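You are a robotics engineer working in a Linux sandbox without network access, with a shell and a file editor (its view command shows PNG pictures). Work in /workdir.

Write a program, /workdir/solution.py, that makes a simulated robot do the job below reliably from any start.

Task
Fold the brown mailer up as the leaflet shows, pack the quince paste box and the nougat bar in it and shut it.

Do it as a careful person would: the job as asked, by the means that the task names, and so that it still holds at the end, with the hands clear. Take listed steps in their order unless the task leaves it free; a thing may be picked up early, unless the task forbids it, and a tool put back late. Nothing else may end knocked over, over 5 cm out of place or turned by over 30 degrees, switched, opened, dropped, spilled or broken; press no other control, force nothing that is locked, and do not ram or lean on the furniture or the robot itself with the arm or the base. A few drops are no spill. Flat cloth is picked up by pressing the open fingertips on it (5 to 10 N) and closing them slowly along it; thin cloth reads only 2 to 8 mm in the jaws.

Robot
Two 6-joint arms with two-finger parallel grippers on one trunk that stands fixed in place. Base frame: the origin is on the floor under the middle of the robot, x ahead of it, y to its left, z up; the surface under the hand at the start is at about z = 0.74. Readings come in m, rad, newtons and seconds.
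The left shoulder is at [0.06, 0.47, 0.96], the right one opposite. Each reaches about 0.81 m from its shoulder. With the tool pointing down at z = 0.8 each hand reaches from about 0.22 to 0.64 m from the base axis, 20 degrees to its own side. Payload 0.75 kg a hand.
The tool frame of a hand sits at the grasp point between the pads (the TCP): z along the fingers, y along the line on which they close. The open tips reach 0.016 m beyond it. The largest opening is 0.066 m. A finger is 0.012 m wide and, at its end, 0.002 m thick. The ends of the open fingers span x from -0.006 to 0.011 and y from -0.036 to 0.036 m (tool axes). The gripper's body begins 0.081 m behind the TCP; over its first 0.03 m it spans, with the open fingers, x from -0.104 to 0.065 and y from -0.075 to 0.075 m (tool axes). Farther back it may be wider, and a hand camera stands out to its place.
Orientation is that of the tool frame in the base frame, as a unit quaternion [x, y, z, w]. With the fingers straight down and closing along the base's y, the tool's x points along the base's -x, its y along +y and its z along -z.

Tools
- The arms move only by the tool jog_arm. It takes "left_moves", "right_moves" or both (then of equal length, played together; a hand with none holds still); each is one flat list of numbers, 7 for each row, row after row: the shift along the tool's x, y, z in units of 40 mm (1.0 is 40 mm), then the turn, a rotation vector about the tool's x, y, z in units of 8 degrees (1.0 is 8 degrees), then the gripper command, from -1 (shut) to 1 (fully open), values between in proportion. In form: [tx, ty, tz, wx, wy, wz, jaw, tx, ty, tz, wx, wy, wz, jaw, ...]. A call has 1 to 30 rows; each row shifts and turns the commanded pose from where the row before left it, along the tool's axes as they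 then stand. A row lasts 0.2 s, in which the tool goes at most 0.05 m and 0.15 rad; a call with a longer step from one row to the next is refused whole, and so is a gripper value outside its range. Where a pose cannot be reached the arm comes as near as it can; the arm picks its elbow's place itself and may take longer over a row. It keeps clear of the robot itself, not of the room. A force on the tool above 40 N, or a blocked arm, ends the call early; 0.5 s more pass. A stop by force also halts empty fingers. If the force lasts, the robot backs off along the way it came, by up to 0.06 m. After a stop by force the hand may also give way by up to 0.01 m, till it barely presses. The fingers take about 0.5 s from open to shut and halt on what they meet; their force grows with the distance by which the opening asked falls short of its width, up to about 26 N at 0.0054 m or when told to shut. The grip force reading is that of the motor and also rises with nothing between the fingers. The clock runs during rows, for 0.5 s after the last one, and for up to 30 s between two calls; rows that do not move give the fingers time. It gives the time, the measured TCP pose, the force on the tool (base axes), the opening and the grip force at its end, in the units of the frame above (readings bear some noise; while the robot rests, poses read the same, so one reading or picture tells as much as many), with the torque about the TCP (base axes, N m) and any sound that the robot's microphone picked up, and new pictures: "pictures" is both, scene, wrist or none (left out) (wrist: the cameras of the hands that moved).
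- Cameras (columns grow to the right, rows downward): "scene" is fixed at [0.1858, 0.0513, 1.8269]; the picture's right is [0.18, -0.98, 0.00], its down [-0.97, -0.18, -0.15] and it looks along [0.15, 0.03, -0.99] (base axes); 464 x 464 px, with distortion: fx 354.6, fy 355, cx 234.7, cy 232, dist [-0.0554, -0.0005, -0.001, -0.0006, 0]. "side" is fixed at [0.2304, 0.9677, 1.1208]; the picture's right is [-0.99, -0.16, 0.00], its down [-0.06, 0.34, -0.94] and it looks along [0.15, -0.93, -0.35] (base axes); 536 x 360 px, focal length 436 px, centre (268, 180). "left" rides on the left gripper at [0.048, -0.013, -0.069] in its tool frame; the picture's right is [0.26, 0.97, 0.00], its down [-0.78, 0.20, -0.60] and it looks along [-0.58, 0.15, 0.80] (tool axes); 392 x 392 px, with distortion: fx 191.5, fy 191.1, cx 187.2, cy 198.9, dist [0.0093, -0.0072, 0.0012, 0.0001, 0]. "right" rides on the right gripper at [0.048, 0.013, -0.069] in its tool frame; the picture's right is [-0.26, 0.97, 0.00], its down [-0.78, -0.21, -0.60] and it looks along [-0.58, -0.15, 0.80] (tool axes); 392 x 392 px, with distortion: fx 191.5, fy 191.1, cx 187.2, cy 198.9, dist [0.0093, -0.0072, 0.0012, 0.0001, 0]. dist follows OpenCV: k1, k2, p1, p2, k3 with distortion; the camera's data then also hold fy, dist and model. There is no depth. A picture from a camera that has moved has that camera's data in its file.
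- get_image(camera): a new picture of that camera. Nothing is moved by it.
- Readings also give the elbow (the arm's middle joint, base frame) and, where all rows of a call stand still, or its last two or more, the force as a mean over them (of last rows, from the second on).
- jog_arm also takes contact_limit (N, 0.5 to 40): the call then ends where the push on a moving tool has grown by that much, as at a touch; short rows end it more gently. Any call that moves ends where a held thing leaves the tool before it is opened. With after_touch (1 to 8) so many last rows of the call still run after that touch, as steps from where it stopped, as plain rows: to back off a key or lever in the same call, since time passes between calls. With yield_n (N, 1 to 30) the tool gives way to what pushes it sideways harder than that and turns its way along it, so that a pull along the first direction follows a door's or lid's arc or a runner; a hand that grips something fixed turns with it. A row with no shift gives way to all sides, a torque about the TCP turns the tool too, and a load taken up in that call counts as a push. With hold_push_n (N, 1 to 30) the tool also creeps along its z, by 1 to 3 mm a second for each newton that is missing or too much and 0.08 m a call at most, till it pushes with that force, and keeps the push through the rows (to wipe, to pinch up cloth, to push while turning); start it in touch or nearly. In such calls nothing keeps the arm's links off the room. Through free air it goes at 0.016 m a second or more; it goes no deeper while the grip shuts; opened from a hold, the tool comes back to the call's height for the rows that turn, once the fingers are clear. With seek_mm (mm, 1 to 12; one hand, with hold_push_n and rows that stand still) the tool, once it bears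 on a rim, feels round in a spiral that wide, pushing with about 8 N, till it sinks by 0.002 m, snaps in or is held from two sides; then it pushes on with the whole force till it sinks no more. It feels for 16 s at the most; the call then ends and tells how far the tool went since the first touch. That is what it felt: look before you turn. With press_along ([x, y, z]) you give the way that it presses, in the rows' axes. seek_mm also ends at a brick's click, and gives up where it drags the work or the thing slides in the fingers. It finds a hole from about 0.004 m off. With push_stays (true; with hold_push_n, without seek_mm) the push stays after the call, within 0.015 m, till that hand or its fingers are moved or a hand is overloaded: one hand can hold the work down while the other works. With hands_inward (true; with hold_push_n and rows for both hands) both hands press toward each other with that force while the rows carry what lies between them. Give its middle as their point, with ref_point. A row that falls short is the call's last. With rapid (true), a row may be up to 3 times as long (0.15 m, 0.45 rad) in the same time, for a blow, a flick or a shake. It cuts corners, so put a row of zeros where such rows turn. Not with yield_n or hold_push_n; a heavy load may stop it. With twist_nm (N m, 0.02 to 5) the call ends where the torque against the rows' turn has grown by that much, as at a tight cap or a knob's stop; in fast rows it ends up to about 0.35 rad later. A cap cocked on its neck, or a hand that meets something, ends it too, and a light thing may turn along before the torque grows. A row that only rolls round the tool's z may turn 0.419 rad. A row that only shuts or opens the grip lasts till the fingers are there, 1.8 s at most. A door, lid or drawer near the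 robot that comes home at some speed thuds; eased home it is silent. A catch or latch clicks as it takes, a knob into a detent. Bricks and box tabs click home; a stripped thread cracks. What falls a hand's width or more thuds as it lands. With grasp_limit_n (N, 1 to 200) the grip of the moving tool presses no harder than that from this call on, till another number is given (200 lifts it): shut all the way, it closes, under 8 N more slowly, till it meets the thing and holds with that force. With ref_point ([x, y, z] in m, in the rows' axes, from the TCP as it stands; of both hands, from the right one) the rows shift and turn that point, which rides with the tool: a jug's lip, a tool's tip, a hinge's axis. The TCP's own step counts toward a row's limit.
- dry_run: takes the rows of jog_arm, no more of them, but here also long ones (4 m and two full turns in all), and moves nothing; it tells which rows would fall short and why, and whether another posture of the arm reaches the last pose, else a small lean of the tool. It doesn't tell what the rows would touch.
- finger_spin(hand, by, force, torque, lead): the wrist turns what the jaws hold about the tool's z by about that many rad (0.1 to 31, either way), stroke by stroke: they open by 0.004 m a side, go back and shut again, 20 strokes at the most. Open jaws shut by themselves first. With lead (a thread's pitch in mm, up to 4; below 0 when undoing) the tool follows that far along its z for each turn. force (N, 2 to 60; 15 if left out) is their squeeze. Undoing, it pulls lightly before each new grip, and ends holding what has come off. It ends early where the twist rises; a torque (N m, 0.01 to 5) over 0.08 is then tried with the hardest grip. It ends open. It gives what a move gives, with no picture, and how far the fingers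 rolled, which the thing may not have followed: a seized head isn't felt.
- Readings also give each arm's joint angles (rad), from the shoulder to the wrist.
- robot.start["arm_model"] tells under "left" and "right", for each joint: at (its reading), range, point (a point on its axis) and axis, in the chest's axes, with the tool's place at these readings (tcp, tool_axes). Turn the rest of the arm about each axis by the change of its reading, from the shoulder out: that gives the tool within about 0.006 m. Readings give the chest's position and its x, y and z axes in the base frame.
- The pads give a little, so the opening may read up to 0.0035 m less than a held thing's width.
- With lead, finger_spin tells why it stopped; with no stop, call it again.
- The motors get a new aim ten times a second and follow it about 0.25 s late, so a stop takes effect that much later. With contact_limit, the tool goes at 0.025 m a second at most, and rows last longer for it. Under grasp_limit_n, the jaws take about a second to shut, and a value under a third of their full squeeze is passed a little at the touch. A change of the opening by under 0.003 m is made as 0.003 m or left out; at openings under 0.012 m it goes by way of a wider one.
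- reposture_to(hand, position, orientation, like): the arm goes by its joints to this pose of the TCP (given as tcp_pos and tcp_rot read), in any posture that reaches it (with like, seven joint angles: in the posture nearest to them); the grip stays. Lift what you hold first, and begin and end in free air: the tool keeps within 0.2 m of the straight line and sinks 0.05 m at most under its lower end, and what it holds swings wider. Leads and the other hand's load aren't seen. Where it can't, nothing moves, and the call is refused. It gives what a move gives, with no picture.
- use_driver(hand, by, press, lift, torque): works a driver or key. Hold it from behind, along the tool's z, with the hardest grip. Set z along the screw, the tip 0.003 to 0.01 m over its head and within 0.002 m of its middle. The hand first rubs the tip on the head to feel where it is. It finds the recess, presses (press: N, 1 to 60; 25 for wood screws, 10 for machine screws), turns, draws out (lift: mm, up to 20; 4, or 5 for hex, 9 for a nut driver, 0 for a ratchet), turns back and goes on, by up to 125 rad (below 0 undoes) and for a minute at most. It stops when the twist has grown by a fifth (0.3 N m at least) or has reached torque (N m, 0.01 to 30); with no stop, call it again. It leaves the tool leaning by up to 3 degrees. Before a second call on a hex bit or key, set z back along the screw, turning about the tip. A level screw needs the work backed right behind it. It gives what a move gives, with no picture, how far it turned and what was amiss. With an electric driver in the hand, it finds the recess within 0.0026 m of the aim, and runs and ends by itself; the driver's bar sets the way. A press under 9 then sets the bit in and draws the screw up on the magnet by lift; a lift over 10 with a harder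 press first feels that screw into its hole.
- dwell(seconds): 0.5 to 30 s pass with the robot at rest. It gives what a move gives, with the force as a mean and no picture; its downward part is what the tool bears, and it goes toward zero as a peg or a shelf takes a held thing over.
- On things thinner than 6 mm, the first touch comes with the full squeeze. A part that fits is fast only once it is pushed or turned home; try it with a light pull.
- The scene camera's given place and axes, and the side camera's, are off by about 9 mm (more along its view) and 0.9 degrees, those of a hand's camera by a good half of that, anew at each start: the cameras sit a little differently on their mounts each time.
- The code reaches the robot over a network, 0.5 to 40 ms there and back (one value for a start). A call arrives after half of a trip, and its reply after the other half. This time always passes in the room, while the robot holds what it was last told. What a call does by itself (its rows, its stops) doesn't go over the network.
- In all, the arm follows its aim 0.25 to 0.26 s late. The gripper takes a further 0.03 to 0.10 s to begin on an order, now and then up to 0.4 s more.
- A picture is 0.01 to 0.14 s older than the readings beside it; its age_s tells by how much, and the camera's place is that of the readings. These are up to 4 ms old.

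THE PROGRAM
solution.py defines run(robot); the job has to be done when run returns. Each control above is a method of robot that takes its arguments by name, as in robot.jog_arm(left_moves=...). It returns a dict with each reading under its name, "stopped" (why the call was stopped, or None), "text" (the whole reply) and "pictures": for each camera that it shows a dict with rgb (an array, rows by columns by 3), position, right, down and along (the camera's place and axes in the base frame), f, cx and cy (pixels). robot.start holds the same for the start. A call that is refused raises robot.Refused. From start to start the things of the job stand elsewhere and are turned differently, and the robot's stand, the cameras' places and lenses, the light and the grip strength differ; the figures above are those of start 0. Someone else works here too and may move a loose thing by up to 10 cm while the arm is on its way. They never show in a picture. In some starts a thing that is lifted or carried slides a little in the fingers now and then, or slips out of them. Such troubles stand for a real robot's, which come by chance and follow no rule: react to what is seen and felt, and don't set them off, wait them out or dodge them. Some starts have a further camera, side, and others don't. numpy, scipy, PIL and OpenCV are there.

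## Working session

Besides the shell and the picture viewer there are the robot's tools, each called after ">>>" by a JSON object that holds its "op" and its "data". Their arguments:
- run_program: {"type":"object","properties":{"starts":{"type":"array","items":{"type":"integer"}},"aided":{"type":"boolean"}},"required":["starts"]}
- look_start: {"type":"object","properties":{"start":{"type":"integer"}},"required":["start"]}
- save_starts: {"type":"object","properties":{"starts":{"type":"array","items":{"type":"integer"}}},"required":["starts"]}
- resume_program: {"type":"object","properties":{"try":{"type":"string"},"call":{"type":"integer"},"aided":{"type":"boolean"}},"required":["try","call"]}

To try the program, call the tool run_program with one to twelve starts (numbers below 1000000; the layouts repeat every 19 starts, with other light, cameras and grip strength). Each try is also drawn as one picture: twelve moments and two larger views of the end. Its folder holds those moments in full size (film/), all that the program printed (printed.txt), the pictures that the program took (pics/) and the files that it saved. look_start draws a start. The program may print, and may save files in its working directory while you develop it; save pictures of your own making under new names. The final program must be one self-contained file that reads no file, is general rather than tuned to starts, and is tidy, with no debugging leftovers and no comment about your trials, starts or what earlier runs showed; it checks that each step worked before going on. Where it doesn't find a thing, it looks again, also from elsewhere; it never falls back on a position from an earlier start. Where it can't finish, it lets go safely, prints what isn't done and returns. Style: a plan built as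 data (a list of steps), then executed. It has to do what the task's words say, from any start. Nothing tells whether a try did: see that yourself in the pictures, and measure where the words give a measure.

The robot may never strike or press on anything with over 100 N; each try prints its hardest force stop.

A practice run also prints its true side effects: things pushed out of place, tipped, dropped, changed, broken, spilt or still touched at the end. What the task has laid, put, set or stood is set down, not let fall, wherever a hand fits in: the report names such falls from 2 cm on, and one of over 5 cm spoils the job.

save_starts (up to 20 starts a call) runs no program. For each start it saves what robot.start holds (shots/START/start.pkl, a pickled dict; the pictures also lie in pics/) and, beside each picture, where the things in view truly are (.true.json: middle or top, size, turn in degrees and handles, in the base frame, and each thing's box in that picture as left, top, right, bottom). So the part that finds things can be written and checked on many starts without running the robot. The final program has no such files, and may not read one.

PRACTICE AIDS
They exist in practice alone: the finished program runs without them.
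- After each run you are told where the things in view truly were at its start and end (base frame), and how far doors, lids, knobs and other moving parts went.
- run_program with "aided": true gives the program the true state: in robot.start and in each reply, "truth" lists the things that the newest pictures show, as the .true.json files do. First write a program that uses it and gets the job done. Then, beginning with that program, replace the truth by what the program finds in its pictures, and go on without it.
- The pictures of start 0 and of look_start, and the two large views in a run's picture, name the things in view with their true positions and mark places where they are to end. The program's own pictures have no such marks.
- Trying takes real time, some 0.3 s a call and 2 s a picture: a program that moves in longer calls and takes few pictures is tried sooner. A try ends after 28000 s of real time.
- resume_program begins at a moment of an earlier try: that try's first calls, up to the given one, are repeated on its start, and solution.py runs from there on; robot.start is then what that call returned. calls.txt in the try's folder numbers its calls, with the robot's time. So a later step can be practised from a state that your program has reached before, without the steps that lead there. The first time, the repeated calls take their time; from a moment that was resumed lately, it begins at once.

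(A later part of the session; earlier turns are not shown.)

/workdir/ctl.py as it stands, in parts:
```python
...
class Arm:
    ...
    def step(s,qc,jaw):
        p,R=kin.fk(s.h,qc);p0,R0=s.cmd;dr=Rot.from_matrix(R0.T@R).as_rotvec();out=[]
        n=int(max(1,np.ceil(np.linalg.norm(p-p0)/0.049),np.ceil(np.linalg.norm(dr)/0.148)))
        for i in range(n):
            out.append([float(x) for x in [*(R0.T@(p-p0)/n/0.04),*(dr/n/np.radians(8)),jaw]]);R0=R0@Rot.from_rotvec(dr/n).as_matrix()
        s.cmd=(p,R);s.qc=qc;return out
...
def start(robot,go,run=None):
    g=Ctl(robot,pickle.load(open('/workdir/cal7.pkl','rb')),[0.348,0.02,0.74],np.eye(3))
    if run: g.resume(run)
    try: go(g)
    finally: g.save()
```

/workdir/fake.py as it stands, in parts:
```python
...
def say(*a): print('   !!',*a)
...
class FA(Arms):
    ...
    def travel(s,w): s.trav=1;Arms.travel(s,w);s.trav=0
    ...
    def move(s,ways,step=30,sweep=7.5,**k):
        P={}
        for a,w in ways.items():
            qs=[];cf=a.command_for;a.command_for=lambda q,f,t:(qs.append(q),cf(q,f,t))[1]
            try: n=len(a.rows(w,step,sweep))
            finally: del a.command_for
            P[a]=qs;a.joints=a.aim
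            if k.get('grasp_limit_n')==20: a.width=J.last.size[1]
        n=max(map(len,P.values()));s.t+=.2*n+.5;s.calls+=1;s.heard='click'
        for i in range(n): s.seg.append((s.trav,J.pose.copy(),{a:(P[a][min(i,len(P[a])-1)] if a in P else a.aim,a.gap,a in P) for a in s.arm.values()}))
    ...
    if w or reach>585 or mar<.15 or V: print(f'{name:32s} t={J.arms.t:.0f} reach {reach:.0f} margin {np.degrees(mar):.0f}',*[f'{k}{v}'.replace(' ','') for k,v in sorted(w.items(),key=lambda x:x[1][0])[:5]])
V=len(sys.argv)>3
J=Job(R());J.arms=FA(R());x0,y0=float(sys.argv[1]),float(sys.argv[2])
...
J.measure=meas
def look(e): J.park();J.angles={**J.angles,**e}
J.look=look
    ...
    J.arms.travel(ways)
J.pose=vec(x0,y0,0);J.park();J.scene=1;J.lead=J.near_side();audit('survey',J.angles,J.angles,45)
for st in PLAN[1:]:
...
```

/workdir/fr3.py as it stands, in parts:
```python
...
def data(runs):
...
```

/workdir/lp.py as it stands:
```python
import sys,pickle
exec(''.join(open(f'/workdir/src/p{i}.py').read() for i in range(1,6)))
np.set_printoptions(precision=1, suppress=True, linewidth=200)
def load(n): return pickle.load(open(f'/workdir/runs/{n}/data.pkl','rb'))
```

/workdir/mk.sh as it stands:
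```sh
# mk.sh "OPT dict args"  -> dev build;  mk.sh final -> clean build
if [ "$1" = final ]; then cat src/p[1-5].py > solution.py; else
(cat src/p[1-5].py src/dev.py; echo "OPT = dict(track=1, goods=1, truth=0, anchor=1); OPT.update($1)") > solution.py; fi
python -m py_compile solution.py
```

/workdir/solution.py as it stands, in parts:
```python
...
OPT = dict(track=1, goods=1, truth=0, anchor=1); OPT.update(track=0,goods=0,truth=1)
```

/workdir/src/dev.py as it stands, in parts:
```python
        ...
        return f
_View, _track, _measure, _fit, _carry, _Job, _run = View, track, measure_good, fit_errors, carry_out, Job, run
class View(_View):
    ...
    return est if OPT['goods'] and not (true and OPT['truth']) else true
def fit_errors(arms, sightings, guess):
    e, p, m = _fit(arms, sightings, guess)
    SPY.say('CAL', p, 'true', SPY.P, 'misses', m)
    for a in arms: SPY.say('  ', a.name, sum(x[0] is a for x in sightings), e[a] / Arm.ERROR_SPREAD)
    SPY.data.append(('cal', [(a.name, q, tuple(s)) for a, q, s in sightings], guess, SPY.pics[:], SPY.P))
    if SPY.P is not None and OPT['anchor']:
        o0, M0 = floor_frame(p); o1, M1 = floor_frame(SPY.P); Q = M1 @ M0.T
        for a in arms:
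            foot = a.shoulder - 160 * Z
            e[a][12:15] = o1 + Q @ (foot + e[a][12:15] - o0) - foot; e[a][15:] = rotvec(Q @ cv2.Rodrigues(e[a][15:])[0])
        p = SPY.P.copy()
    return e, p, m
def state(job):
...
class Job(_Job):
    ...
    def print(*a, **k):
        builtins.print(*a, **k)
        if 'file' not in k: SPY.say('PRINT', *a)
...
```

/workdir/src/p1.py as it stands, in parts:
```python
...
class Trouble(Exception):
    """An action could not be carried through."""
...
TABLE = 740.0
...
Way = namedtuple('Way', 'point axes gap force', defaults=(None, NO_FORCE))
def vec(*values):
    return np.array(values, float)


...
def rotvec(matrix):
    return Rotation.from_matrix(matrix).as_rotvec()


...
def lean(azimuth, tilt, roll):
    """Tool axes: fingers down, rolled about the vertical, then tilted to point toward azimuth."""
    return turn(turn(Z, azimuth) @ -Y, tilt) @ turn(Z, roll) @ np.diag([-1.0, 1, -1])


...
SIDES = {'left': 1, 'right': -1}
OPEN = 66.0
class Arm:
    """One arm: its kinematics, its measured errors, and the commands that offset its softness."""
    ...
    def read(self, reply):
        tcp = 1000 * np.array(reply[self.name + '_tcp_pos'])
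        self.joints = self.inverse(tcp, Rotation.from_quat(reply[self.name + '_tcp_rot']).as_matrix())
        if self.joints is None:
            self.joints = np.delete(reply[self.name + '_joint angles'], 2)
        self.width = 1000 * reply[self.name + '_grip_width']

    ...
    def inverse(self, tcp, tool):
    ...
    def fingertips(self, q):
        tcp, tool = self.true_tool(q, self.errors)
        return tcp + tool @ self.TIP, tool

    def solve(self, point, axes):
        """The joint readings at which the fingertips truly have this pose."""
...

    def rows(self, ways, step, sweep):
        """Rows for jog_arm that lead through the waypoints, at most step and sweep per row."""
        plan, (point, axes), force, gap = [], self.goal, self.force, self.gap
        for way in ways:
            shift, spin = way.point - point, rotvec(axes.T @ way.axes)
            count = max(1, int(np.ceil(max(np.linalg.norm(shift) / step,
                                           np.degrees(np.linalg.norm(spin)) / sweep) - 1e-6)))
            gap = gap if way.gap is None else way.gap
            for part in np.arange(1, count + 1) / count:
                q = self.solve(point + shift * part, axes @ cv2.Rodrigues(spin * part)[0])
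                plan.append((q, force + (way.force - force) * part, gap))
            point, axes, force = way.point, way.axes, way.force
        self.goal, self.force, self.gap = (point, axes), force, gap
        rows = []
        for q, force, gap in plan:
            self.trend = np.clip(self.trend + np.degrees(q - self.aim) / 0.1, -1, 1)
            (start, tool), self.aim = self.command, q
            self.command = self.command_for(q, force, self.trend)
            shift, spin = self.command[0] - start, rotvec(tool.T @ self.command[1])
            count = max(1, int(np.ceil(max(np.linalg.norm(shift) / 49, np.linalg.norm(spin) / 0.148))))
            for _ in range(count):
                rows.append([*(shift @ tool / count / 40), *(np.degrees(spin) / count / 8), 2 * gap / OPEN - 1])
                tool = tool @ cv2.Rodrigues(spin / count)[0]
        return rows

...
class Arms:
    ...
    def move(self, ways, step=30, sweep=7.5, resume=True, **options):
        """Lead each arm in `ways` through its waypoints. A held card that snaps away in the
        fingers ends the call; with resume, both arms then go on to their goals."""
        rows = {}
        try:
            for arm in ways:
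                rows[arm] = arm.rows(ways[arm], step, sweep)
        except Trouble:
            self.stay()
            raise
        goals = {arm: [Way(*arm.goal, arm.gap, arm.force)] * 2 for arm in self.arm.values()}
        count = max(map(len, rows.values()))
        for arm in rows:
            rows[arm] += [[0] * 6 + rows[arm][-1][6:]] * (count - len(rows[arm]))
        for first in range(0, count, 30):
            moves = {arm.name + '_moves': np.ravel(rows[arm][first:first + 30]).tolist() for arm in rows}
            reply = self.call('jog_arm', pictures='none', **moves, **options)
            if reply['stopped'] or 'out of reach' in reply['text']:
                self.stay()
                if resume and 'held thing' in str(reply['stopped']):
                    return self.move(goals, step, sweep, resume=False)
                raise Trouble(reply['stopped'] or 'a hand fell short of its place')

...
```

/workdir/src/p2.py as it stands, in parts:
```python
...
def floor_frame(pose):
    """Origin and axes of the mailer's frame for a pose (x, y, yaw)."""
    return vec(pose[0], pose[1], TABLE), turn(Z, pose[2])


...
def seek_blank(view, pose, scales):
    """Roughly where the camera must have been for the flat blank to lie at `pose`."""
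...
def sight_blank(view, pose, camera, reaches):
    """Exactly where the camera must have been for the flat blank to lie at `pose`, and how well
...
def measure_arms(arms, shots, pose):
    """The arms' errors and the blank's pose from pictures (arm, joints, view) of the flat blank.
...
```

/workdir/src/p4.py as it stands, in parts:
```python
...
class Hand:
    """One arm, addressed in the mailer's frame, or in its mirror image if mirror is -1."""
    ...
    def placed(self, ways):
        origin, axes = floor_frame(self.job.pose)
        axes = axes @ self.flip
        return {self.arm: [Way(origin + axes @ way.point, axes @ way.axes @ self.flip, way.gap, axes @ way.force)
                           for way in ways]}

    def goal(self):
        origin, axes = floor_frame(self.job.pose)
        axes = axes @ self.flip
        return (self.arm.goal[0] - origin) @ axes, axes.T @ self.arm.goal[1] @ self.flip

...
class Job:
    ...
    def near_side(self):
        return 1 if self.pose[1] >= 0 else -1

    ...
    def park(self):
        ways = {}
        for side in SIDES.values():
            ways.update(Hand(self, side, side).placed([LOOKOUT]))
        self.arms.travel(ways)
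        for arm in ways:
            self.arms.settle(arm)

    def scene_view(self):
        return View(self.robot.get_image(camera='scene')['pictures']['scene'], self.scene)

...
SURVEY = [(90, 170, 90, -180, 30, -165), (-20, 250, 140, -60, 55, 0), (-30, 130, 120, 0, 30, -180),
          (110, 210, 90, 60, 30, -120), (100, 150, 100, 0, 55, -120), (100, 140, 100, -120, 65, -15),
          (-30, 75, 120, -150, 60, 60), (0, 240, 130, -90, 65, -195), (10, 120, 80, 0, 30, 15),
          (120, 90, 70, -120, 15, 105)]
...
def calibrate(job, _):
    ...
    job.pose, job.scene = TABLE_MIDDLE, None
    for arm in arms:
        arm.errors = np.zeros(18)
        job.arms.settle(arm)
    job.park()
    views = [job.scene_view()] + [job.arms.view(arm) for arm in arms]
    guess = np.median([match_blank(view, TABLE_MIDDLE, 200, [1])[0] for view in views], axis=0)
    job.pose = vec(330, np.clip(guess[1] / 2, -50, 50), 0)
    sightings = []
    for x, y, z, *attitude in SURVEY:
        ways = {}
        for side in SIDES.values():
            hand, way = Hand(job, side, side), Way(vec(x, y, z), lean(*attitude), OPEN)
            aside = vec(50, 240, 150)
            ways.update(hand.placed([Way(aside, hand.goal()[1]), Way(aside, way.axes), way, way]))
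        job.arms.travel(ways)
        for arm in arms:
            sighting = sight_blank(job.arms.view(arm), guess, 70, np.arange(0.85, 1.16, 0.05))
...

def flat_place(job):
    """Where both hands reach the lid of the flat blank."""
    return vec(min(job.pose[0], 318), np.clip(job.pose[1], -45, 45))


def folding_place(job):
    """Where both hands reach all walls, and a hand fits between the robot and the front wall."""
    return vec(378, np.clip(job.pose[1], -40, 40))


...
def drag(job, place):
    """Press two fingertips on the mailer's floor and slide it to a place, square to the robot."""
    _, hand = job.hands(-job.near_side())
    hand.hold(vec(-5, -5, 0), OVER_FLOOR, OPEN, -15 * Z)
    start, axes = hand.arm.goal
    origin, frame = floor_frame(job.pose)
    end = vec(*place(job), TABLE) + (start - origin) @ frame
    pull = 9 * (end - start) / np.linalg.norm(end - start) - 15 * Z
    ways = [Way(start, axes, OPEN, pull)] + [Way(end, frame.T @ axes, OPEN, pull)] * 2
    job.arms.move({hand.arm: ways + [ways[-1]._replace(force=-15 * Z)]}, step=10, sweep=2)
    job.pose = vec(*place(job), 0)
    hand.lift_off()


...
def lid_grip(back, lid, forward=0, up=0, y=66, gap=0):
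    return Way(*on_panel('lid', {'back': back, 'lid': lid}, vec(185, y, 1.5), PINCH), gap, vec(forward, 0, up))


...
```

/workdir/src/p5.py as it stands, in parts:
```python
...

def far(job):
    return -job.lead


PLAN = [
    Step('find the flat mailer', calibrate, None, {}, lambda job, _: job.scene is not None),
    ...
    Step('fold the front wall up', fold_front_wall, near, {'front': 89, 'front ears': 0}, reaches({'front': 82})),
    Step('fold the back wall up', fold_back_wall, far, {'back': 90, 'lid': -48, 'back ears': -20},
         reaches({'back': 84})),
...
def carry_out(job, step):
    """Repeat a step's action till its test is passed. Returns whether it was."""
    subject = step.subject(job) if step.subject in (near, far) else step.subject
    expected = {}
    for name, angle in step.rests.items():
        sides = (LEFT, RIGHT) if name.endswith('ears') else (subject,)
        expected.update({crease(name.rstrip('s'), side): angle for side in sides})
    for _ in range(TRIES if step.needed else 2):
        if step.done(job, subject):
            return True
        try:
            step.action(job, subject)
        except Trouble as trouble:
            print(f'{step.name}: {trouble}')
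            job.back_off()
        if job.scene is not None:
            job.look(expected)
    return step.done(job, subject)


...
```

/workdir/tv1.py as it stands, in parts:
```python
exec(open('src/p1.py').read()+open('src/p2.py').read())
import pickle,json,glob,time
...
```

```bash
cd /workdir; cat > tr1.py <<'E'
exec(open('lp.py').read())
st=pickle.load(open('shots/7/start.pkl','rb'))
a=Arm('left',st)
def q(pose,w):
    o,M=floor_frame(pose);p=o+M@w.point;R=M@w.axes
    return np.degrees(a.inverse(p-R@a.TIP,R))
for pose in ((383,-48,-3),(378,-40,0),(378,0,0),(378,40,0)):
    print(pose)
    for e in ((42,0),(52,-15),(82,-54),(108,-70),(130,-72),(158,-80),(92,-46)):
        print('  ',e,q(pose,lid_grip(*e)),q(pose,lid_grip(*e,y=190)))
print(np.degrees(Arm.LIMITS))
E
python tr1.py
```

```text
(383, -48, -3)
   (42, 0) [ 26.7  71.3  53.2 103.9  70.7 -78.9] [ 13.9  64.3  69.3  97.6  82.1 -86.1]
   (52, -15) [ 26.8  70.   55.5 104.4  70.8 -74.9] [ 14.   63.2  71.1  97.7  82.2 -81.8]
   (82, -54) [ 27.9  65.1  65.6 106.9  71.4 -71.5] [ 14.5  59.2  79.7  98.7  82.5 -77.5]
   (108, -70) [ 29.6  59.1  77.8 110.1  72.2 -88.1] [ 15.4  53.9  90.7 100.2  82.8 -93.2]
   (130, -72) [  31.8   54.1   88.9  113.7   73.1 -114.5] [  16.6   49.4  101.3  101.9   83.4 -119.4]
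   (158, -80) [  34.4   53.    97.3  118.    75.  -142.1] [  18.    49.   109.7  104.    84.6 -147.3]
   (92, -46) [ 29.1  59.   75.2 108.8  71.6 -93.3] [ 15.1  53.6  88.3  99.6  82.6 -98.5]
(378, -40, 0)
   (42, 0) [ 26.   66.4  64.4 107.7  70.6 -85.8] [ 12.7  60.1  79.4  99.7  81.8 -92.2]
   (52, -15) [ 26.2  65.2  66.3 108.1  70.7 -81.6] [ 12.8  59.1  81.   99.9  81.8 -87.8]
   (82, -54) [ 27.4  61.3  74.7 110.5  71.3 -77.3] [ 13.5  55.7  88.6 101.   82.2 -83. ]
   (108, -70) [ 29.4  56.   85.3 113.8  72.1 -93.1] [ 14.6  51.   98.5 102.7  82.7 -98.3]
   (130, -72) [  31.9   51.6   95.2  117.5   73.2 -119. ] [  16.1   47.   108.3  104.7   83.4 -124.2]
   (158, -80) [  34.9   51.1  102.8  122.1   75.4 -146.2] [  17.9   47.3  116.   107.2   84.9 -152.1]
   (92, -46) [ 28.8  55.7  83.1 112.4  71.5 -98.5] [  14.2   50.4   96.4  102.    82.3 -103.6]
(378, 0, 0)
   (42, 0) [ 22.   63.7  70.8 105.8  74.5 -88.6] [  8.   59.2  81.8  96.2  85.  -93.2]
   (52, -15) [ 22.1  62.6  72.5 106.1  74.6 -84.3] [  8.1  58.2  83.3  96.4  85.  -88.8]
   (82, -54) [ 23.2  58.9  80.4 108.   75.1 -79.7] [  8.5  54.8  90.8  97.1  85.2 -83.9]
   (108, -70) [ 25.   53.9  90.7 110.8  75.8 -95.2] [  9.2  50.2 100.7  98.1  85.5 -99.2]
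   (130, -72) [  27.2   49.7  100.5  114.1   76.9 -121. ] [  10.2   46.3  110.5   99.4   86.  -125.2]
   (158, -80) [  30.    49.5  108.1  118.1   79.  -148.3] [  11.4   46.7  118.3  101.    87.1 -153.3]
   (92, -46) [  24.4   53.5   88.5  109.7   75.3 -100.6] [   9.    49.6   98.6   97.7   85.3 -104.5]
(378, 40, 0)
   (42, 0) [ 17.7  61.6  75.6 103.2  78.1 -90.6] [  3.2  58.7  83.   92.5  88.  -93.7]
   (52, -15) [ 17.8  60.6  77.2 103.4  78.1 -86.3] [  3.3  57.7  84.5  92.6  88.  -89.3]
   (82, -54) [ 18.7  57.1  84.9 105.   78.6 -81.5] [  3.4  54.4  92.   92.9  88.1 -84.4]
   (108, -70) [ 20.2  52.3  95.  107.2  79.2 -96.9] [  3.7  49.8 101.9  93.3  88.2 -99.7]
   (130, -72) [  22.1   48.2  104.8  109.9   80.1 -122.7] [   4.1   46.   111.7   93.8   88.4 -125.7]
   (158, -80) [  24.5   48.2  112.4  113.3   82.1 -150.3] [   4.6   46.5  119.5   94.5   88.9 -154. ]
   (92, -46) [  19.7   51.8   92.8  106.3   78.7 -102.2] [   3.6   49.2   99.7   93.1   88.1 -105. ]
[[-175. -104.    2. -175. -105. -175.]
 [ 175.   70.  178.  175.  126.  175.]]
```

```bash
cd /workdir; awk '/STEP 3/,/STEP 4/' runs/045_start1/out.txt | cut -c1-150; awk '/STEP 6/,/STEP 7/' runs/045_start1/out.txt | cut -c1-150; grep -E "STEP|TRUE" runs/045_start1/out.txt | head -30
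```

```text
STEP 3 slide the mailer within reach call 84 t=150
  85 153s jog L[-6,4,149] e[-0.9,-0.9,-0.7] F8 w66 | 
  86 154s jog L[-6,5,12] e[-1.4,0.0,0.1] F3 w66 | 
  87 156s jog L[-7,6,3] e[-2.0,0.8,0.5] F20 w66 | 
  88 158s jog L[-35,-57,2] e[-1.4,1.8,0.2] F18 w66 dP[-22, -56, 2] | 
  89 161s jog L[-2,5,153] e[2.8,-0.4,1.1] F3 w66 dP[6, 8, 3] | 
  90 164s jog L[51,216,215] e[1.2,0.8,0.0] F8 w66 R[48,-216,214] e[-2.1,-1.1,-1.2] F6 w66 dP[6, 8, 3] | 
  91 165s rep L[52,216,215] e[1.7,1.2,-0.1] F7 w66 dP[6, 8, 3] | 
  92 165s rep R[48,-216,214] e[-2.0,-1.4,-1.2] F2 w66 dP[6, 8, 3] | 
TRUE [324.  53.   3.] 
STEP 4 raise a wing call 95 t=165
STEP 6 slide the mailer to its place call 134 t=248
  135 251s jog L[-6,5,149] e[-0.5,0.1,-0.8] F8 w66 | 
  136 253s jog L[-7,3,11] e[-2.3,-1.8,-0.8] F1 w66 | 
  137 254s jog L[-8,4,2] e[-2.6,-0.7,0.2] F23 w66 | 
  138 257s jog L[50,-8,2] e[0.6,2.6,0.2] F19 w66 dP[57, -8, 1] | B=42
  139 259s jog L[-3,6,151] e[1.5,1.0,-1.2] F4 w66 dP[2, 5, 4] | 
  140 262s jog L[50,215,215] e[0.2,-0.1,0.1] F7 w66 R[52,-216,214] e[2.5,-1.2,-0.5] F7 w66 dP[2, 5, 4] | 
  141 263s rep L[50,215,215] e[0.2,0.1,0.2] F4 w66 dP[2, 5, 4] | 
  142 264s rep R[53,-216,215] e[2.5,-1.0,-0.4] F2 w66 dP[2, 5, 4] | 
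TRUE [380.  45.   4.] B=42 wL=11
STEP 7 raise the front wall call 145 t=264
STEP 0 find the flat mailer call 0 t=0
TRUE [346. 109.   1.] 
STEP 1 make room on the right call 54 t=118
TRUE [346. 109.   1.] 
STEP 2 make room on the left call 76 t=142
TRUE [346. 109.   1.] 
STEP 3 slide the mailer within reach call 84 t=150
TRUE [324.  53.   3.] 
STEP 4 raise a wing call 95 t=165
TRUE [324.  53.   2.] wL=12
STEP 5 lift the back wall call 111 t=195
TRUE [323.  53.   3.] B=46 L=-2 wL=10
STEP 6 slide the mailer to its place call 134 t=248
TRUE [380.  45.   4.] B=42 wL=11
STEP 7 raise the front wall call 145 t=264
TRUE [382.  45.   4.] F=30 B=42 wL=11
STEP 8 fold the front wall up call 163 t=300
TRUE [383.  48.   3.] F=89 B=42 feL=-20 wL=11 feR=-20
STEP 9 fold the back wall up call 181 t=350
TRUE [383.  48.   3.] F=89 B=42 feL=-20 wL=11 feR=-20
TRUE [383.  48.   3.] F=89 B=42 feL=-20 wL=11 feR=-20
TRUE [383.  48.   3.] F=89 B=42 feL=-20 wL=11 feR=-20
TRUE [383.  48.   3.] F=89 B=42 feL=-20 wL=11 feR=-20
```

```bash
cd /workdir; python - <<'E'
s=open('src/p1.py').read()
old=s[s.index("    def rows(self, ways"):s.index("        rows = []\n        for q, force")]
new='''    def stages(self, ways, step, sweep):
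        """Joint angles, force and opening on the way through the waypoints, step and sweep apart."""
        stages, (point, axes), force, gap = [], self.goal, self.force, self.gap
        for way in ways:
            shift, spin = way.point - point, rotvec(axes.T @ way.axes)
            count = max(1, int(np.ceil(max(np.linalg.norm(shift) / step,
                                           np.degrees(np.linalg.norm(spin)) / sweep) - 1e-6)))
            gap = gap if way.gap is None else way.gap
            for part in np.arange(1, count + 1) / count:
                q = self.solve(point + shift * part, axes @ cv2.Rodrigues(spin * part)[0])
                stages.append((q, force + (way.force - force) * part, gap))
            point, axes, force = way.point, way.axes, way.force
        return stages

    def rows(self, stages):
        """Take the last stage as the goal, and return the rows for jog_arm that lead there."""
        self.goal, (_, self.force, self.gap) = self.fingertips(stages[-1][0]), stages[-1]
'''
s=s.replace(old,new).replace("for q, force, gap in plan:","for q, force, gap in stages:")
old=s[s.index("        rows = {}\n        try:"):s.index("        goals = {arm")]
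s=s.replace(old,'''        stages = {arm: arm.stages(ways[arm], step, sweep) for arm in ways}
        rows = {arm: arm.rows(stages[arm]) for arm in ways}
''')
open('src/p1.py','w').write(s)

s=open('src/p4.py').read()
old=s[s.index("    sightings = []\n    for x, y, z"):s.index("def flat_place")]
new='''    shots = []
    for x, y, z, *attitude in SURVEY:
        ways = {}
        for side in SIDES.values():
            hand, way = Hand(job, side, side), Way(vec(x, y, z), lean(*attitude), OPEN)
            aside = vec(50, 240, 150)
            ways.update(hand.placed([Way(aside, hand.goal()[1]), Way(aside, way.axes), way, way]))
        job.arms.travel(ways)
        shots += [(arm, arm.joints, job.arms.view(arm)) for arm in arms]
    errors, job.pose = measure_arms(arms, shots, guess)
    for arm in arms:
        arm.errors = errors[arm]
        arm.goal = arm.fingertips(arm.aim)
    job.lead = job.near_side()
    job.park()
    scene = job.scene_view()
    for view in map(job.arms.view, arms):
        if sight_blank(view, job.pose, view.pose, (3, 2, 2)) is None:
            raise Trouble('the blank is no longer where it was')
    sighting = sight_blank(scene, job.pose, seek_blank(scene, job.pose, [1]), (3, 2, 2))
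    if sighting is None:
        raise Trouble('the blank is not seen from above')
    job.scene = sighting.camera


'''
s=s.replace(old,new)
s=s.replace("vec(min(job.pose[0], 318), np.clip(job.pose[1], -45, 45))","vec(min(job.pose[0], 318), np.clip(job.pose[1], -15, 15))")
s=s.replace("vec(378, np.clip(job.pose[1], -40, 40))","vec(376, np.clip(job.pose[1], -15, 15))")
s=s.replace('''    end = vec(*place(job), TABLE) + (start - origin) @ frame
''','''    end = origin + 1.07 * (vec(*place(job), TABLE) - origin) + (start - origin) @ frame
''').replace('''"""Press two fingertips on the mailer's floor and slide it to a place, square to the robot."""''','''"""Press two fingertips on the mailer's floor and slide it to a place, square to the robot.
    The fingertips creep on the card, so they go a little farther."""''')
open('src/p4.py','w').write(s)

s=open('src/dev.py').read()
s=s.replace("measure_good, fit_errors, carry_out","measure_good, measure_arms, carry_out")
old=s[s.index("def fit_errors"):s.index("    if SPY.P is not None and OPT['anchor']")]
s=s.replace(old,'''def measure_arms(arms, shots, guess):
    SPY.data.append(('cal', [(a.name, q, v.raw) for a, q, v in shots], guess, SPY.P))
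    e, p = _fit(arms, shots, guess)
    SPY.say('CAL', p, 'true', SPY.P)
    for a in arms: SPY.say('  ', a.name, e[a] / Arm.ERROR_SPREAD)
''').replace("return e, p, m","return e, p")
open('src/dev.py','w').write(s)

s=open('fake.py').read()
s=s.replace("try: n=len(a.rows(w,step,sweep))","try: n=len(a.rows(a.stages(w,step,sweep)))")
s=s.replace("def look(e): J.park();","YAW=float(sys.argv[3]);DP=vec(*eval(sys.argv[4]))\ndef look(e):\n    if J.pose[2]==0: J.pose=J.pose+vec(*DP,YAW+1e-3)\n    J.park();").replace("V=len(sys.argv)>3","V=len(sys.argv)>5")
s=s.replace("J.pose=vec(x0,y0,0);J.park()","J.pose=vec(x0,y0,1e-3);J.park()")
open('fake.py','w').write(s)
E
for a in "346 109 4 6,6" "298 -80 -4 6,-6" "330 -30 4 -6,-6"; do echo == $a; python fake.py $a 2>&1 | cut -c1-170; done
```

```text
== 346 109 4 6,6
survey                           t=76 reach 584 margin 12 lf+/goods(38,0.55) rf-/goods(38,0.55) lbody/leaf(40,0.51) rdummy/deck(41,0.42) rdummy/leaf(41,0.92)
lift the back wall               t=206 reach 579 margin 9 rf-/lid(-31,0.47) rrail/tuck(-26,0.46) rf-/tuck(-20,0.46) rcam/wingR(-10,0.46) rf+/lid(-6,0.46)
raise the front wall             t=259 reach 553 margin 18 hands(6,'f+|rail',0.54)
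fold the back wall up            t=356 reach 560 margin 2
fold the ears in                 t=421 reach 546 margin 15 lrail/deck(7,0.32)
set the walls upright            t=527 reach 546 margin 16 hands(2,'dummy|body',0.39)
roll a side wall in              t=638 reach 546 margin 20 hands(1,'rail|cam',0.53)
roll a side wall in              t=749 reach 537 margin 21 hands(1,'cam|rail',0.54)
1050.1999999999998 324
== 298 -80 -4 6,-6
survey                           t=75 reach 578 margin 14 lf+/goods(38,0.55) rf-/goods(38,0.55) lbody/leaf(41,0.57) ldummy/deck(41,0.42) rdummy/deck(41,0.42)
lift the back wall               t=202 reach 564 margin 12 lf+/lid(-35,0.47) lrail/tuck(-29,0.45) lf+/tuck(-18,0.45) lcam/wingL(-13,0.45) lf-/lid(-12,0.45)
raise the front wall             t=255 reach 553 margin 18 hands(6,'rail|f-',0.54)
fold the back wall up            t=353 reach 560 margin 2
fold the ears in                 t=482 reach 546 margin 15 rrail/deck(7,0.32)
set the walls upright            t=523 reach 546 margin 16 hands(2,'body|dummy',0.39)
roll a side wall in              t=635 reach 537 margin 21 hands(1,'rail|cam',0.54)
roll a side wall in              t=746 reach 546 margin 20 hands(1,'cam|rail',0.53)
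slide the mailer to the middle   t=883 reach 587 margin 11
pack the nougat bar              t=953 reach 595 margin 12
1047.5999999999995 324
== 330 -30 4 -6,-6
survey                           t=74 reach 564 margin 18 lf+/goods(38,0.54) rf-/goods(38,0.54) rdummy/deck(40,0.42) lbody/leaf(41,0.56) rbody/leaf(41,0.56)
lift the back wall               t=183 reach 551 margin 18 lf+/lid(-36,0.47) lrail/tuck(-24,0.47) lf+/tuck(-21,0.47) lf-/lid(-18,0.45) lcam/wingL(-15,0.45)
raise the front wall             t=235 reach 533 margin 22 hands(6,'rail|f-',0.54)
fold the ears in                 t=397 reach 508 margin 11 lrail/deck(-5,0.33)
set the walls upright            t=502 reach 533 margin 12 hands(2,'body|dummy',0.39)
roll a side wall in              t=613 reach 522 margin 24 hands(1,'rail|cam',0.53)
roll a side wall in              t=725 reach 533 margin 22 hands(1,'cam|rail',0.54)
slide the mailer to the middle   t=862 reach 587 margin 11
1018.5999999999995 314
```

```bash
cd /workdir; python - <<'E'
s=open('src/p5.py').read()
s=s.replace("fold_back_wall, far,","fold_back_wall, near,").replace('''def far(job):
    return -job.lead


''','').replace("if step.subject in (near, far) else","if step.subject is near else")
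open('src/p5.py','w').write(s)
E
for a in "346 109 4 6,6" "346 109 -4 8,6" "346 -10 4 8,6" "330 -30 4 -6,-6"; do echo == $a; python fake.py $a 2>&1 | grep -v -E "^lift the|^survey"| cut -c1-170; done; sh mk.sh "track=0,goods=0,truth=1"
```

```text
== 346 109 4 6,6
raise the front wall             t=259 reach 553 margin 18 hands(6,'f+|rail',0.54)
fold the back wall up            t=355 reach 593 margin 9
fold the ears in                 t=420 reach 546 margin 15 lrail/deck(7,0.32)
set the walls upright            t=526 reach 546 margin 16 hands(2,'dummy|body',0.39)
roll a side wall in              t=637 reach 546 margin 20 hands(1,'rail|cam',0.53)
roll a side wall in              t=748 reach 537 margin 21 hands(1,'cam|rail',0.54)
1048.7999999999997 324
== 346 109 -4 8,6
raise a wing                     t=156 reach 586 margin 9
raise the front wall             t=258 reach 539 margin 21 hands(6,'f+|rail',0.54)
fold the back wall up            t=354 reach 595 margin 4
fold the ears in                 t=484 reach 516 margin 11 rrail/deck(8,0.32)
set the walls upright            t=524 reach 541 margin 10 hands(2,'dummy|body',0.39)
roll a side wall in              t=636 reach 541 margin 21 hands(1,'rail|cam',0.54)
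roll a side wall in              t=747 reach 530 margin 22 hands(1,'cam|rail',0.53)
pack the nougat bar              t=956 reach 587 margin 14
shut the lid                     t=1051 reach 561 margin 18 rf+/wingR(6,0.13) rf-/wingR(6,0.13)
1050.9999999999995 324
== 346 -10 4 8,6
raise a wing                     t=134 reach 596 margin 6
raise the front wall             t=235 reach 559 margin 17 hands(6,'rail|f-',0.66)
fold the back wall up            t=333 reach 576 margin 3
fold the ears in                 t=397 reach 533 margin 13 lrail/deck(9,0.32)
set the walls upright            t=503 reach 523 margin 9 hands(2,'body|dummy',0.39)
roll a side wall in              t=614 reach 533 margin 22 hands(1,'rail|cam',0.53)
roll a side wall in              t=725 reach 524 margin 23 hands(1,'cam|rail',0.54)
1019.7999999999993 314
== 330 -30 4 -6,-6
raise the front wall             t=235 reach 533 margin 22 hands(6,'rail|f-',0.54)
fold the back wall up            t=332 reach 588 margin 6
fold the ears in                 t=397 reach 508 margin 11 lrail/deck(-5,0.33)
set the walls upright            t=502 reach 533 margin 12 hands(2,'body|dummy',0.39)
roll a side wall in              t=613 reach 522 margin 24 hands(1,'rail|cam',0.53)
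roll a side wall in              t=725 reach 533 margin 22 hands(1,'cam|rail',0.54)
slide the mailer to the middle   t=862 reach 587 margin 11
1018.5999999999995 314
```

>>> {"op": "run_program", "data": {"starts": [2,14], "aided": true}}

```text
start 2: the program ran to its end; ended at 860 s after 418 calls; force stops 1, the hardest at 47 N; side effects: none; picture: runs/046_start2/film.png
truly, at the start (base frame, m): brown mailer middle [0.348, -0.03, 0.741], turned -90.0 degrees; quince paste box middle [0.394, -0.431, 0.749], turned -124.0 degrees; brown mailer inside top [0.352, -0.03, 0.743], turned -90.0 degrees; nougat bar middle [0.403, 0.301, 0.749], turned 1.0 degrees; brown mailer right inner wall middle [0.348, -0.224, 0.741], turned to 0.0 degrees (shut 90.0, open 0.0); brown mailer right wall top middle [0.348, -0.19, 0.741], turned to 0.0 degrees (shut 90.0, open 0.0); brown mailer right outer wall middle [0.348, -0.155, 0.741], turned to -0.0 degrees (shut 90.0, open 0.0); brown mailer left outer wall middle [0.348, 0.095, 0.741], turned to -0.0 degrees (shut 90.0, open 0.0); brown mailer left wall top middle [0.348, 0.13, 0.741], turned to 0.0 degrees (shut 90.0, open 0.0); brown mailer right back ear middle [0.435, -0.145, 0.741], turned to 0.0 degrees (shut 90.0, open 0.0); brown mailer left inner wall middle [0.348, 0.164, 0.741], turned to 0.0 degrees (shut 90.0, open 0.0); brown mailer right front ear middle [0.261, -0.145, 0.741], turned to -0.0 degrees (shut 90.0, open 0.0); brown mailer left front ear middle [0.261, 0.085, 0.741], turned to -0.0 degrees (shut 90.0, open 0.0); brown mailer left back ear middle [0.435, 0.085, 0.741], turned to 0.0 degrees (shut 90.0, open 0.0); brown mailer front wall middle [0.26, -0.03, 0.741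], turned to 0.0 degrees (shut 90.0, open 0.0); brown mailer right lid wing middle [0.523, -0.135, 0.741], turned to 0.0 degrees (shut 90.0, open 0.0)
truly, at the end (base frame, m): brown mailer middle [0.468, 0.009, 0.741], turned -89.0 degrees; quince paste box middle [0.394, -0.431, 0.749], turned -124.0 degrees; brown mailer inside top [0.472, 0.009, 0.743], turned -89.0 degrees; nougat bar middle [0.403, 0.301, 0.749], turned 1.0 degrees; brown mailer left lid wing middle [0.574, 0.116, 0.836], turned to 0.2 degrees (shut 90.0, open 0.0); brown mailer left wall top middle [0.466, 0.099, 0.805], turned to 79.8 degrees (shut 90.0, open 0.0); brown mailer right lid wing middle [0.575, -0.094, 0.84], turned to 11.0 degrees (shut 90.0, open 0.0); brown mailer left outer wall middle [0.466, 0.102, 0.773], turned to 89.6 degrees (shut 90.0, open 0.0); brown mailer left back ear middle [0.501, 0.099, 0.774], turned to 89.5 degrees (shut 90.0, open 0.0); brown mailer left inner wall middle [0.466, 0.095, 0.775], turned to 99.5 degrees (shut 90.0, open 0.0); brown mailer left front ear middle [0.435, 0.098, 0.771], turned to 89.5 degrees (shut 90.0, open 0.0); brown mailer right inner wall middle [0.471, -0.185, 0.748], turned to 0.9 degrees (shut 90.0, open 0.0); brown mailer right front ear middle [0.436, -0.093, 0.771], turned to 64.7 degrees (shut 90.0, open 0.0); brown mailer right wall top middle [0.471, -0.151, 0.745], turned to 0.8 degrees (shut 90.0, open 0.0); brown mailer right back ear middle [0.507, -0.091, 0.774], turned to 64.3 degrees (shut 90.0, open 0.0); brown mailer right outer wall middle [0.47, -0.116, 0.743], turned to 3.0 degrees (shut 90.0, open 0.0)
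truly, parts that move: brown mailer right inner wall turns from 90 (shut) to 0 (open) degrees: 0 at the start, -0.1 to 6.8 on the way, 0.9 at the end; brown mailer right wall top turns from 90 (shut) to 0 (open) degrees: 0 at the start, -0.1 to 7.5 on the way, 0.8 at the end; brown mailer right outer wall turns from 90 (shut) to 0 (open) degrees: -0 at the start, -0 to 14.1 on the way, 3 at the end; brown mailer left outer wall turns from 90 (shut) to 0 (open) degrees: -0 at the start, -0.1 to 90.4 on the way, 89.6 at the end; brown mailer left wall top turns from 90 (shut) to 0 (open) degrees: 0 at the start, -0.6 to 94.6 on the way, 79.8 at the end; brown mailer right back ear turns from 90 (shut) to 0 (open) degrees: 0 at the start, -78.8 to 134.8 on the way, 64.3 at the end; brown mailer left inner wall turns from 90 (shut) to 0 (open) degrees: 0 at the start, -0.1 to 109.7 on the way, 99.5 at the end; brown mailer right front ear turns from 90 (shut) to 0 (open) degrees: -0 at the start, -58.7 to 133.1 on the way, 64.7 at the end
roll a side wall in: stopped in row 1 (left hand): the held thing left the tool; the commanded pose is now the measured one
roll a side wall in: stopped in row 4 (right hand): the force on the tool passed its limit at 47 N (the readings are from after the stop); the commanded pose is now the measured one
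Not done: roll a side wall in; raise a side wall; roll a side wall in; fold a wing in; fold a wing in; slide the mailer to the middle; pack the quince paste box; pack the nougat bar; fold the tuck flap; shut the lid

start 14: the program ran to its end; ended at 278 s after 160 calls; force stops 0; side effects: none; picture: runs/046_start14/film.png
truly, at the start (base frame, m): brown mailer middle [0.298, -0.08, 0.741], turned -90.0 degrees; quince paste box middle [0.308, -0.459, 0.749], turned 47.0 degrees; brown mailer inside top [0.302, -0.08, 0.743], turned -90.0 degrees; nougat bar middle [0.355, 0.318, 0.749], turned 179.0 degrees; brown mailer left back ear middle [0.385, 0.035, 0.741], turned to 0.0 degrees (shut 90.0, open 0.0); brown mailer left outer wall middle [0.298, 0.045, 0.741], turned to -0.0 degrees (shut 90.0, open 0.0); brown mailer left wall top middle [0.298, 0.08, 0.741], turned to 0.0 degrees (shut 90.0, open 0.0); brown mailer left inner wall middle [0.298, 0.114, 0.741], turned to 0.0 degrees (shut 90.0, open 0.0); brown mailer back wall middle [0.386, -0.08, 0.741], turned to -0.0 degrees (shut 90.0, open 0.0); brown mailer left lid wing middle [0.473, 0.025, 0.741], turned to 0.0 degrees (shut 90.0, open 0.0); brown mailer left front ear middle [0.211, 0.035, 0.741], turned to -0.0 degrees (shut 90.0, open 0.0); brown mailer lid middle [0.472, -0.08, 0.741], turned to -0.0 degrees (shut 90.0, open 0.0); brown mailer front wall middle [0.21, -0.08, 0.741], turned to 0.0 degrees (shut 90.0, open 0.0); brown mailer right back ear middle [0.385, -0.195, 0.741], turned to 0.0 degrees (shut 90.0, open 0.0); brown mailer tuck flap middle [0.555, -0.08, 0.741], turned to -0.0 degrees (shut 90.0, open 0.0); brown mailer right outer wall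 middle [0.298, -0.205, 0.741], turned to -0.0 degrees (shut 90.0, open 0.0)
truly, at the end (base frame, m): brown mailer middle [0.31, -0.225, 0.748], turned -75.0 degrees; quince paste box middle [0.308, -0.459, 0.749], turned 47.0 degrees; brown mailer inside top [0.314, -0.224, 0.75], turned -75.0 degrees; nougat bar middle [0.355, 0.318, 0.749], turned 179.0 degrees; brown mailer right inner wall middle [0.359, -0.412, 0.762], turned to 0.7 degrees (shut 90.0, open 0.0); brown mailer right wall top middle [0.35, -0.379, 0.758], turned to 1.3 degrees (shut 90.0, open 0.0); brown mailer left inner wall middle [0.26, -0.037, 0.742], turned to 0.6 degrees (shut 90.0, open 0.0); brown mailer right outer wall middle [0.342, -0.346, 0.755], turned to 2.0 degrees (shut 90.0, open 0.0); brown mailer left wall top middle [0.269, -0.07, 0.742], turned to 0.6 degrees (shut 90.0, open 0.0); brown mailer right back ear middle [0.423, -0.314, 0.752], turned to 0.1 degrees (shut 90.0, open 0.0); brown mailer left outer wall middle [0.278, -0.104, 0.743], turned to 1.3 degrees (shut 90.0, open 0.0); brown mailer left back ear middle [0.364, -0.092, 0.742], turned to 1.5 degrees (shut 90.0, open 0.0); brown mailer right lid wing middle [0.505, -0.279, 0.761], turned to 25.5 degrees (shut 90.0, open 0.0); brown mailer right front ear middle [0.255, -0.358, 0.755], turned to -0.1 degrees (shut 90.0, open 0.0); brown mailer left lid wing middle [0.452, -0.079, 0.742], turned to 1.5 degrees (shut 90.0, open 0.0); brown mailer left front ear middle [0.197, -0.136, 0.745], turned to 0.9 degrees (shut 90.0, open 0.0)
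truly, parts that move: brown mailer left back ear turns from 90 (shut) to 0 (open) degrees: 0 at the start, 0 to 1.5 on the way, 1.5 at the end; brown mailer left outer wall turns from 90 (shut) to 0 (open) degrees: -0 at the start, -0 to 3 on the way, 1.3 at the end; brown mailer left wall top turns from 90 (shut) to 0 (open) degrees: 0 at the start, -0.2 to 1.3 on the way, 0.6 at the end; brown mailer left inner wall turns from 90 (shut) to 0 (open) degrees: 0 at the start, -0.1 to 1 on the way, 0.6 at the end; brown mailer back wall turns from 90 (shut) to 0 (open) degrees: -0 at the start, -1.7 to -0 on the way, -0.1 at the end; brown mailer left lid wing turns from 90 (shut) to 0 (open) degrees: 0 at the start, 0 to 1.5 on the way, 1.5 at the end; brown mailer left front ear turns from 90 (shut) to 0 (open) degrees: -0 at the start, -0 to 0.9 on the way, 0.9 at the end; brown mailer lid turns from 90 (shut) to 0 (open) degrees: -0 at the start, -2.6 to 0.9 on the way, 0.9 at the end
lift the back wall: a hand fell short of its place
lift the back wall: the left hand cannot reach its place
lift the back wall: the left hand cannot reach its place
lift the back wall: the left hand cannot reach its place
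Not done: lift the back wall; slide the mailer to its place; raise the front wall; fold the front wall up; fold the back wall up; fold the ears in; fold the ears in; set the walls upright; raise a side wall; roll a side wall in; raise a side wall; roll a side wall in; fold a wing in; fold a wing in; slide the mailer to the middle; pack the quince paste box; pack the nougat bar; fold the tuck flap; shut the lid
```

```bash
cd /workdir; awk '/STEP 3/,/END/' runs/046_start14/out.txt | cut -c1-170 | head -60
```

```text
STEP 3 slide the mailer within reach call 72 t=144
  73 147s jog R[-5,-6,149] e[0.1,-0.9,-0.9] F8 w66 | 
  74 149s jog R[-6,-7,11] e[-0.6,-1.7,-0.7] F2 w66 | 
  75 150s jog R[-5,-8,3] e[-0.2,-2.5,1.1] F26 w66 | 
  76 153s jog R[-4,64,3] e[1.1,-0.2,0.6] F17 w66 dP[3, 63, -2] | 
  77 155s jog R[-7,0,154] e[-1.6,0.2,1.9] F3 w66 dP[3, -2, -2] | 
  78 159s jog L[51,216,216] e[1.0,0.6,0.6] F6 w66 R[49,-214,217] e[-0.6,1.0,1.9] F7 w66 dP[3, -2, -2] | 
  79 160s rep L[51,216,215] e[0.5,0.8,0.4] F6 w66 dP[3, -2, -2] | 
  80 160s rep R[50,-215,217] e[0.0,0.0,1.8] F4 w66 dP[3, -2, -2] | 
TRUE [301. -17.  -2.] 
STEP 4 raise a wing call 83 t=160
  84 163s jog L[174,56,152] e[-1.4,1.4,-0.8] F11 w66 | 
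  85 164s jog L[175,52,19] e[0.5,-2.8,4.1] F2 w66 | 
  86 166s jog L[174,53,6] e[-0.7,-1.8,1.5] F26 w66 | 
  87 170s jog R[182,-112,151] e[-0.3,-0.6,-1.6] F10 w66 | 
  88 172s jog R[182,-111,14] e[-0.3,-1.5,-1.3] F2 w66 | 
  89 175s jog R[182,-101,4] e[0.3,-0.5,1.6] F23 w66 | 
  90 178s jog R[182,-89,38] e[0.1,2.1,5.7] F14 w66 | wR=40
  91 180s jog R[183,-114,31] e[1.1,0.2,1.9] F9 w66 | wR=15
  92 182s jog R[183,-115,152] e[0.8,-0.3,3.0] F3 w66 | 
  93 184s jog L[176,56,157] e[1.3,0.7,2.3] F3 w66 | 
  94 188s jog L[51,216,215] e[0.9,1.1,-0.0] F7 w66 R[51,-216,216] e[0.9,-1.0,1.1] F5 w66 | 
  95 189s rep L[51,216,215] e[0.6,1.3,0.1] F7 w66 | 
  96 190s rep R[51,-216,216] e[0.8,-1.2,1.0] F4 w66 | 
TRUE [302. -18.  -2.] wR=15
STEP 5 lift the back wall call 99 t=190
  100 192s jog L[174,56,152] e[-0.7,1.5,-0.5] F10 w66 | 
  101 194s jog L[173,55,15] e[-2.0,0.4,-0.1] F7 w66 | 
  102 195s jog L[174,54,7] e[-0.6,-0.7,1.5] F26 w66 | 
  103 198s jog R[184,-126,142] e[2.1,-0.5,0.2] F7 w66 | 
  104 200s jog R[183,-121,28] e[0.7,-0.6,-0.5] F7 w66 | 
  105 205s jog R[183,-87,17] e[1.5,-2.5,-1.6] F8 w24 | wR=39
  106 208s jog R[183,-92,13] e[0.7,0.1,-0.1] F5 w2 | wR=45
  107 209s jog L[175,56,47] e[0.3,0.6,1.6] F11 w66 | 
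  108 213s jog L[-15,31,61] e[0.4,0.7,1.1] F7 w66 | 
  109 214s jog L[-14,16,40] e[0.6,0.9,0.0] F10 w66 | 
  110 214s jog L[-15,16,13] e[0.4,0.7,0.9] F3 w66 | 
  111 216s jog L[-15,17,4] e[-0.3,1.8,1.6] F27 w66 OUT OF REACH | 
PRINT lift the back wall: a hand fell short of its place
  112 217s jog L[-15,17,4] e[0.4,0.4,-120.0] F26 w66 OUT OF REACH | 
  113 219s jog L[-20,27,83] e[-4.7,10.5,-40.2] F5 w66 | 
  114 220s jog L[-18,22,149] e[-2.8,5.5,-40.5] F3 w66 | 
  115 223s jog R[180,-175,89] e[-2.6,-2.5,-11.8] F8 w2 dP[-5, -87, 0] | oL=3 wR=32
  116 224s jog R[183,-176,179] e[0.3,-2.8,-11.3] F5 w2 dP[-2, -100, 0] | L=-3 wR=16
  117 228s jog L[46,218,186] e[-4.1,2.7,-29.4] F8 w66 R[51,-216,207] e[1.3,-1.1,-8.3] F5 w66 dP[-7, -104, 6] | L=0 wR=24
  118 229s rep L[47,216,210] e[-2.8,1.5,-4.9] F3 w66 dP[-7, -104, 6] | 
  119 230s rep R[50,-215,215] e[-0.1,-0.5,0.3] F6 w66 dP[-7, -104, 6] | 
TRUE [ 295. -122.    4.] oL=2 wR=24
  123 233s jog L[175,55,157] e[0.2,0.1,3.6] F14 w66 | oL=0
  124 234s jog L[174,54,15] e[-0.7,-1.4,0.2] F14 w66 | 
  125 236s jog L[175,53,6] e[-0.0,-2.0,1.0] F25 w66 | 
  126 241s jog R[181,-125,141] e[-0.6,0.5,-0.8] F7 w66 | 
  127 243s jog R[183,-120,27] e[0.5,0.2,-1.1] F6 w66 | 
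  128 248s jog R[183,-87,16] e[0.5,-2.0,-2.9] F7 w23 | wR=39
  129 250s jog R[183,-91,11] e[1.0,1.0,-1.6] F4 w2 | wR=46
  130 251s jog L[174,53,46] e[-0.9,-2.3,1.5] F10 w66 | 
PRINT lift the back wall: the left hand cannot reach its place
  131 254s jog L[176,115,151] e[1.0,-0.1,2.0] F12 w66 | 
  132 255s jog L[176,115,192] e[0.9,0.4,2.1] F3 w66 | 
  133 258s jog R[183,-171,102] e[1.1,1.0,0.2] F5 w2 dP[7, -85, 0] | wR=29
```

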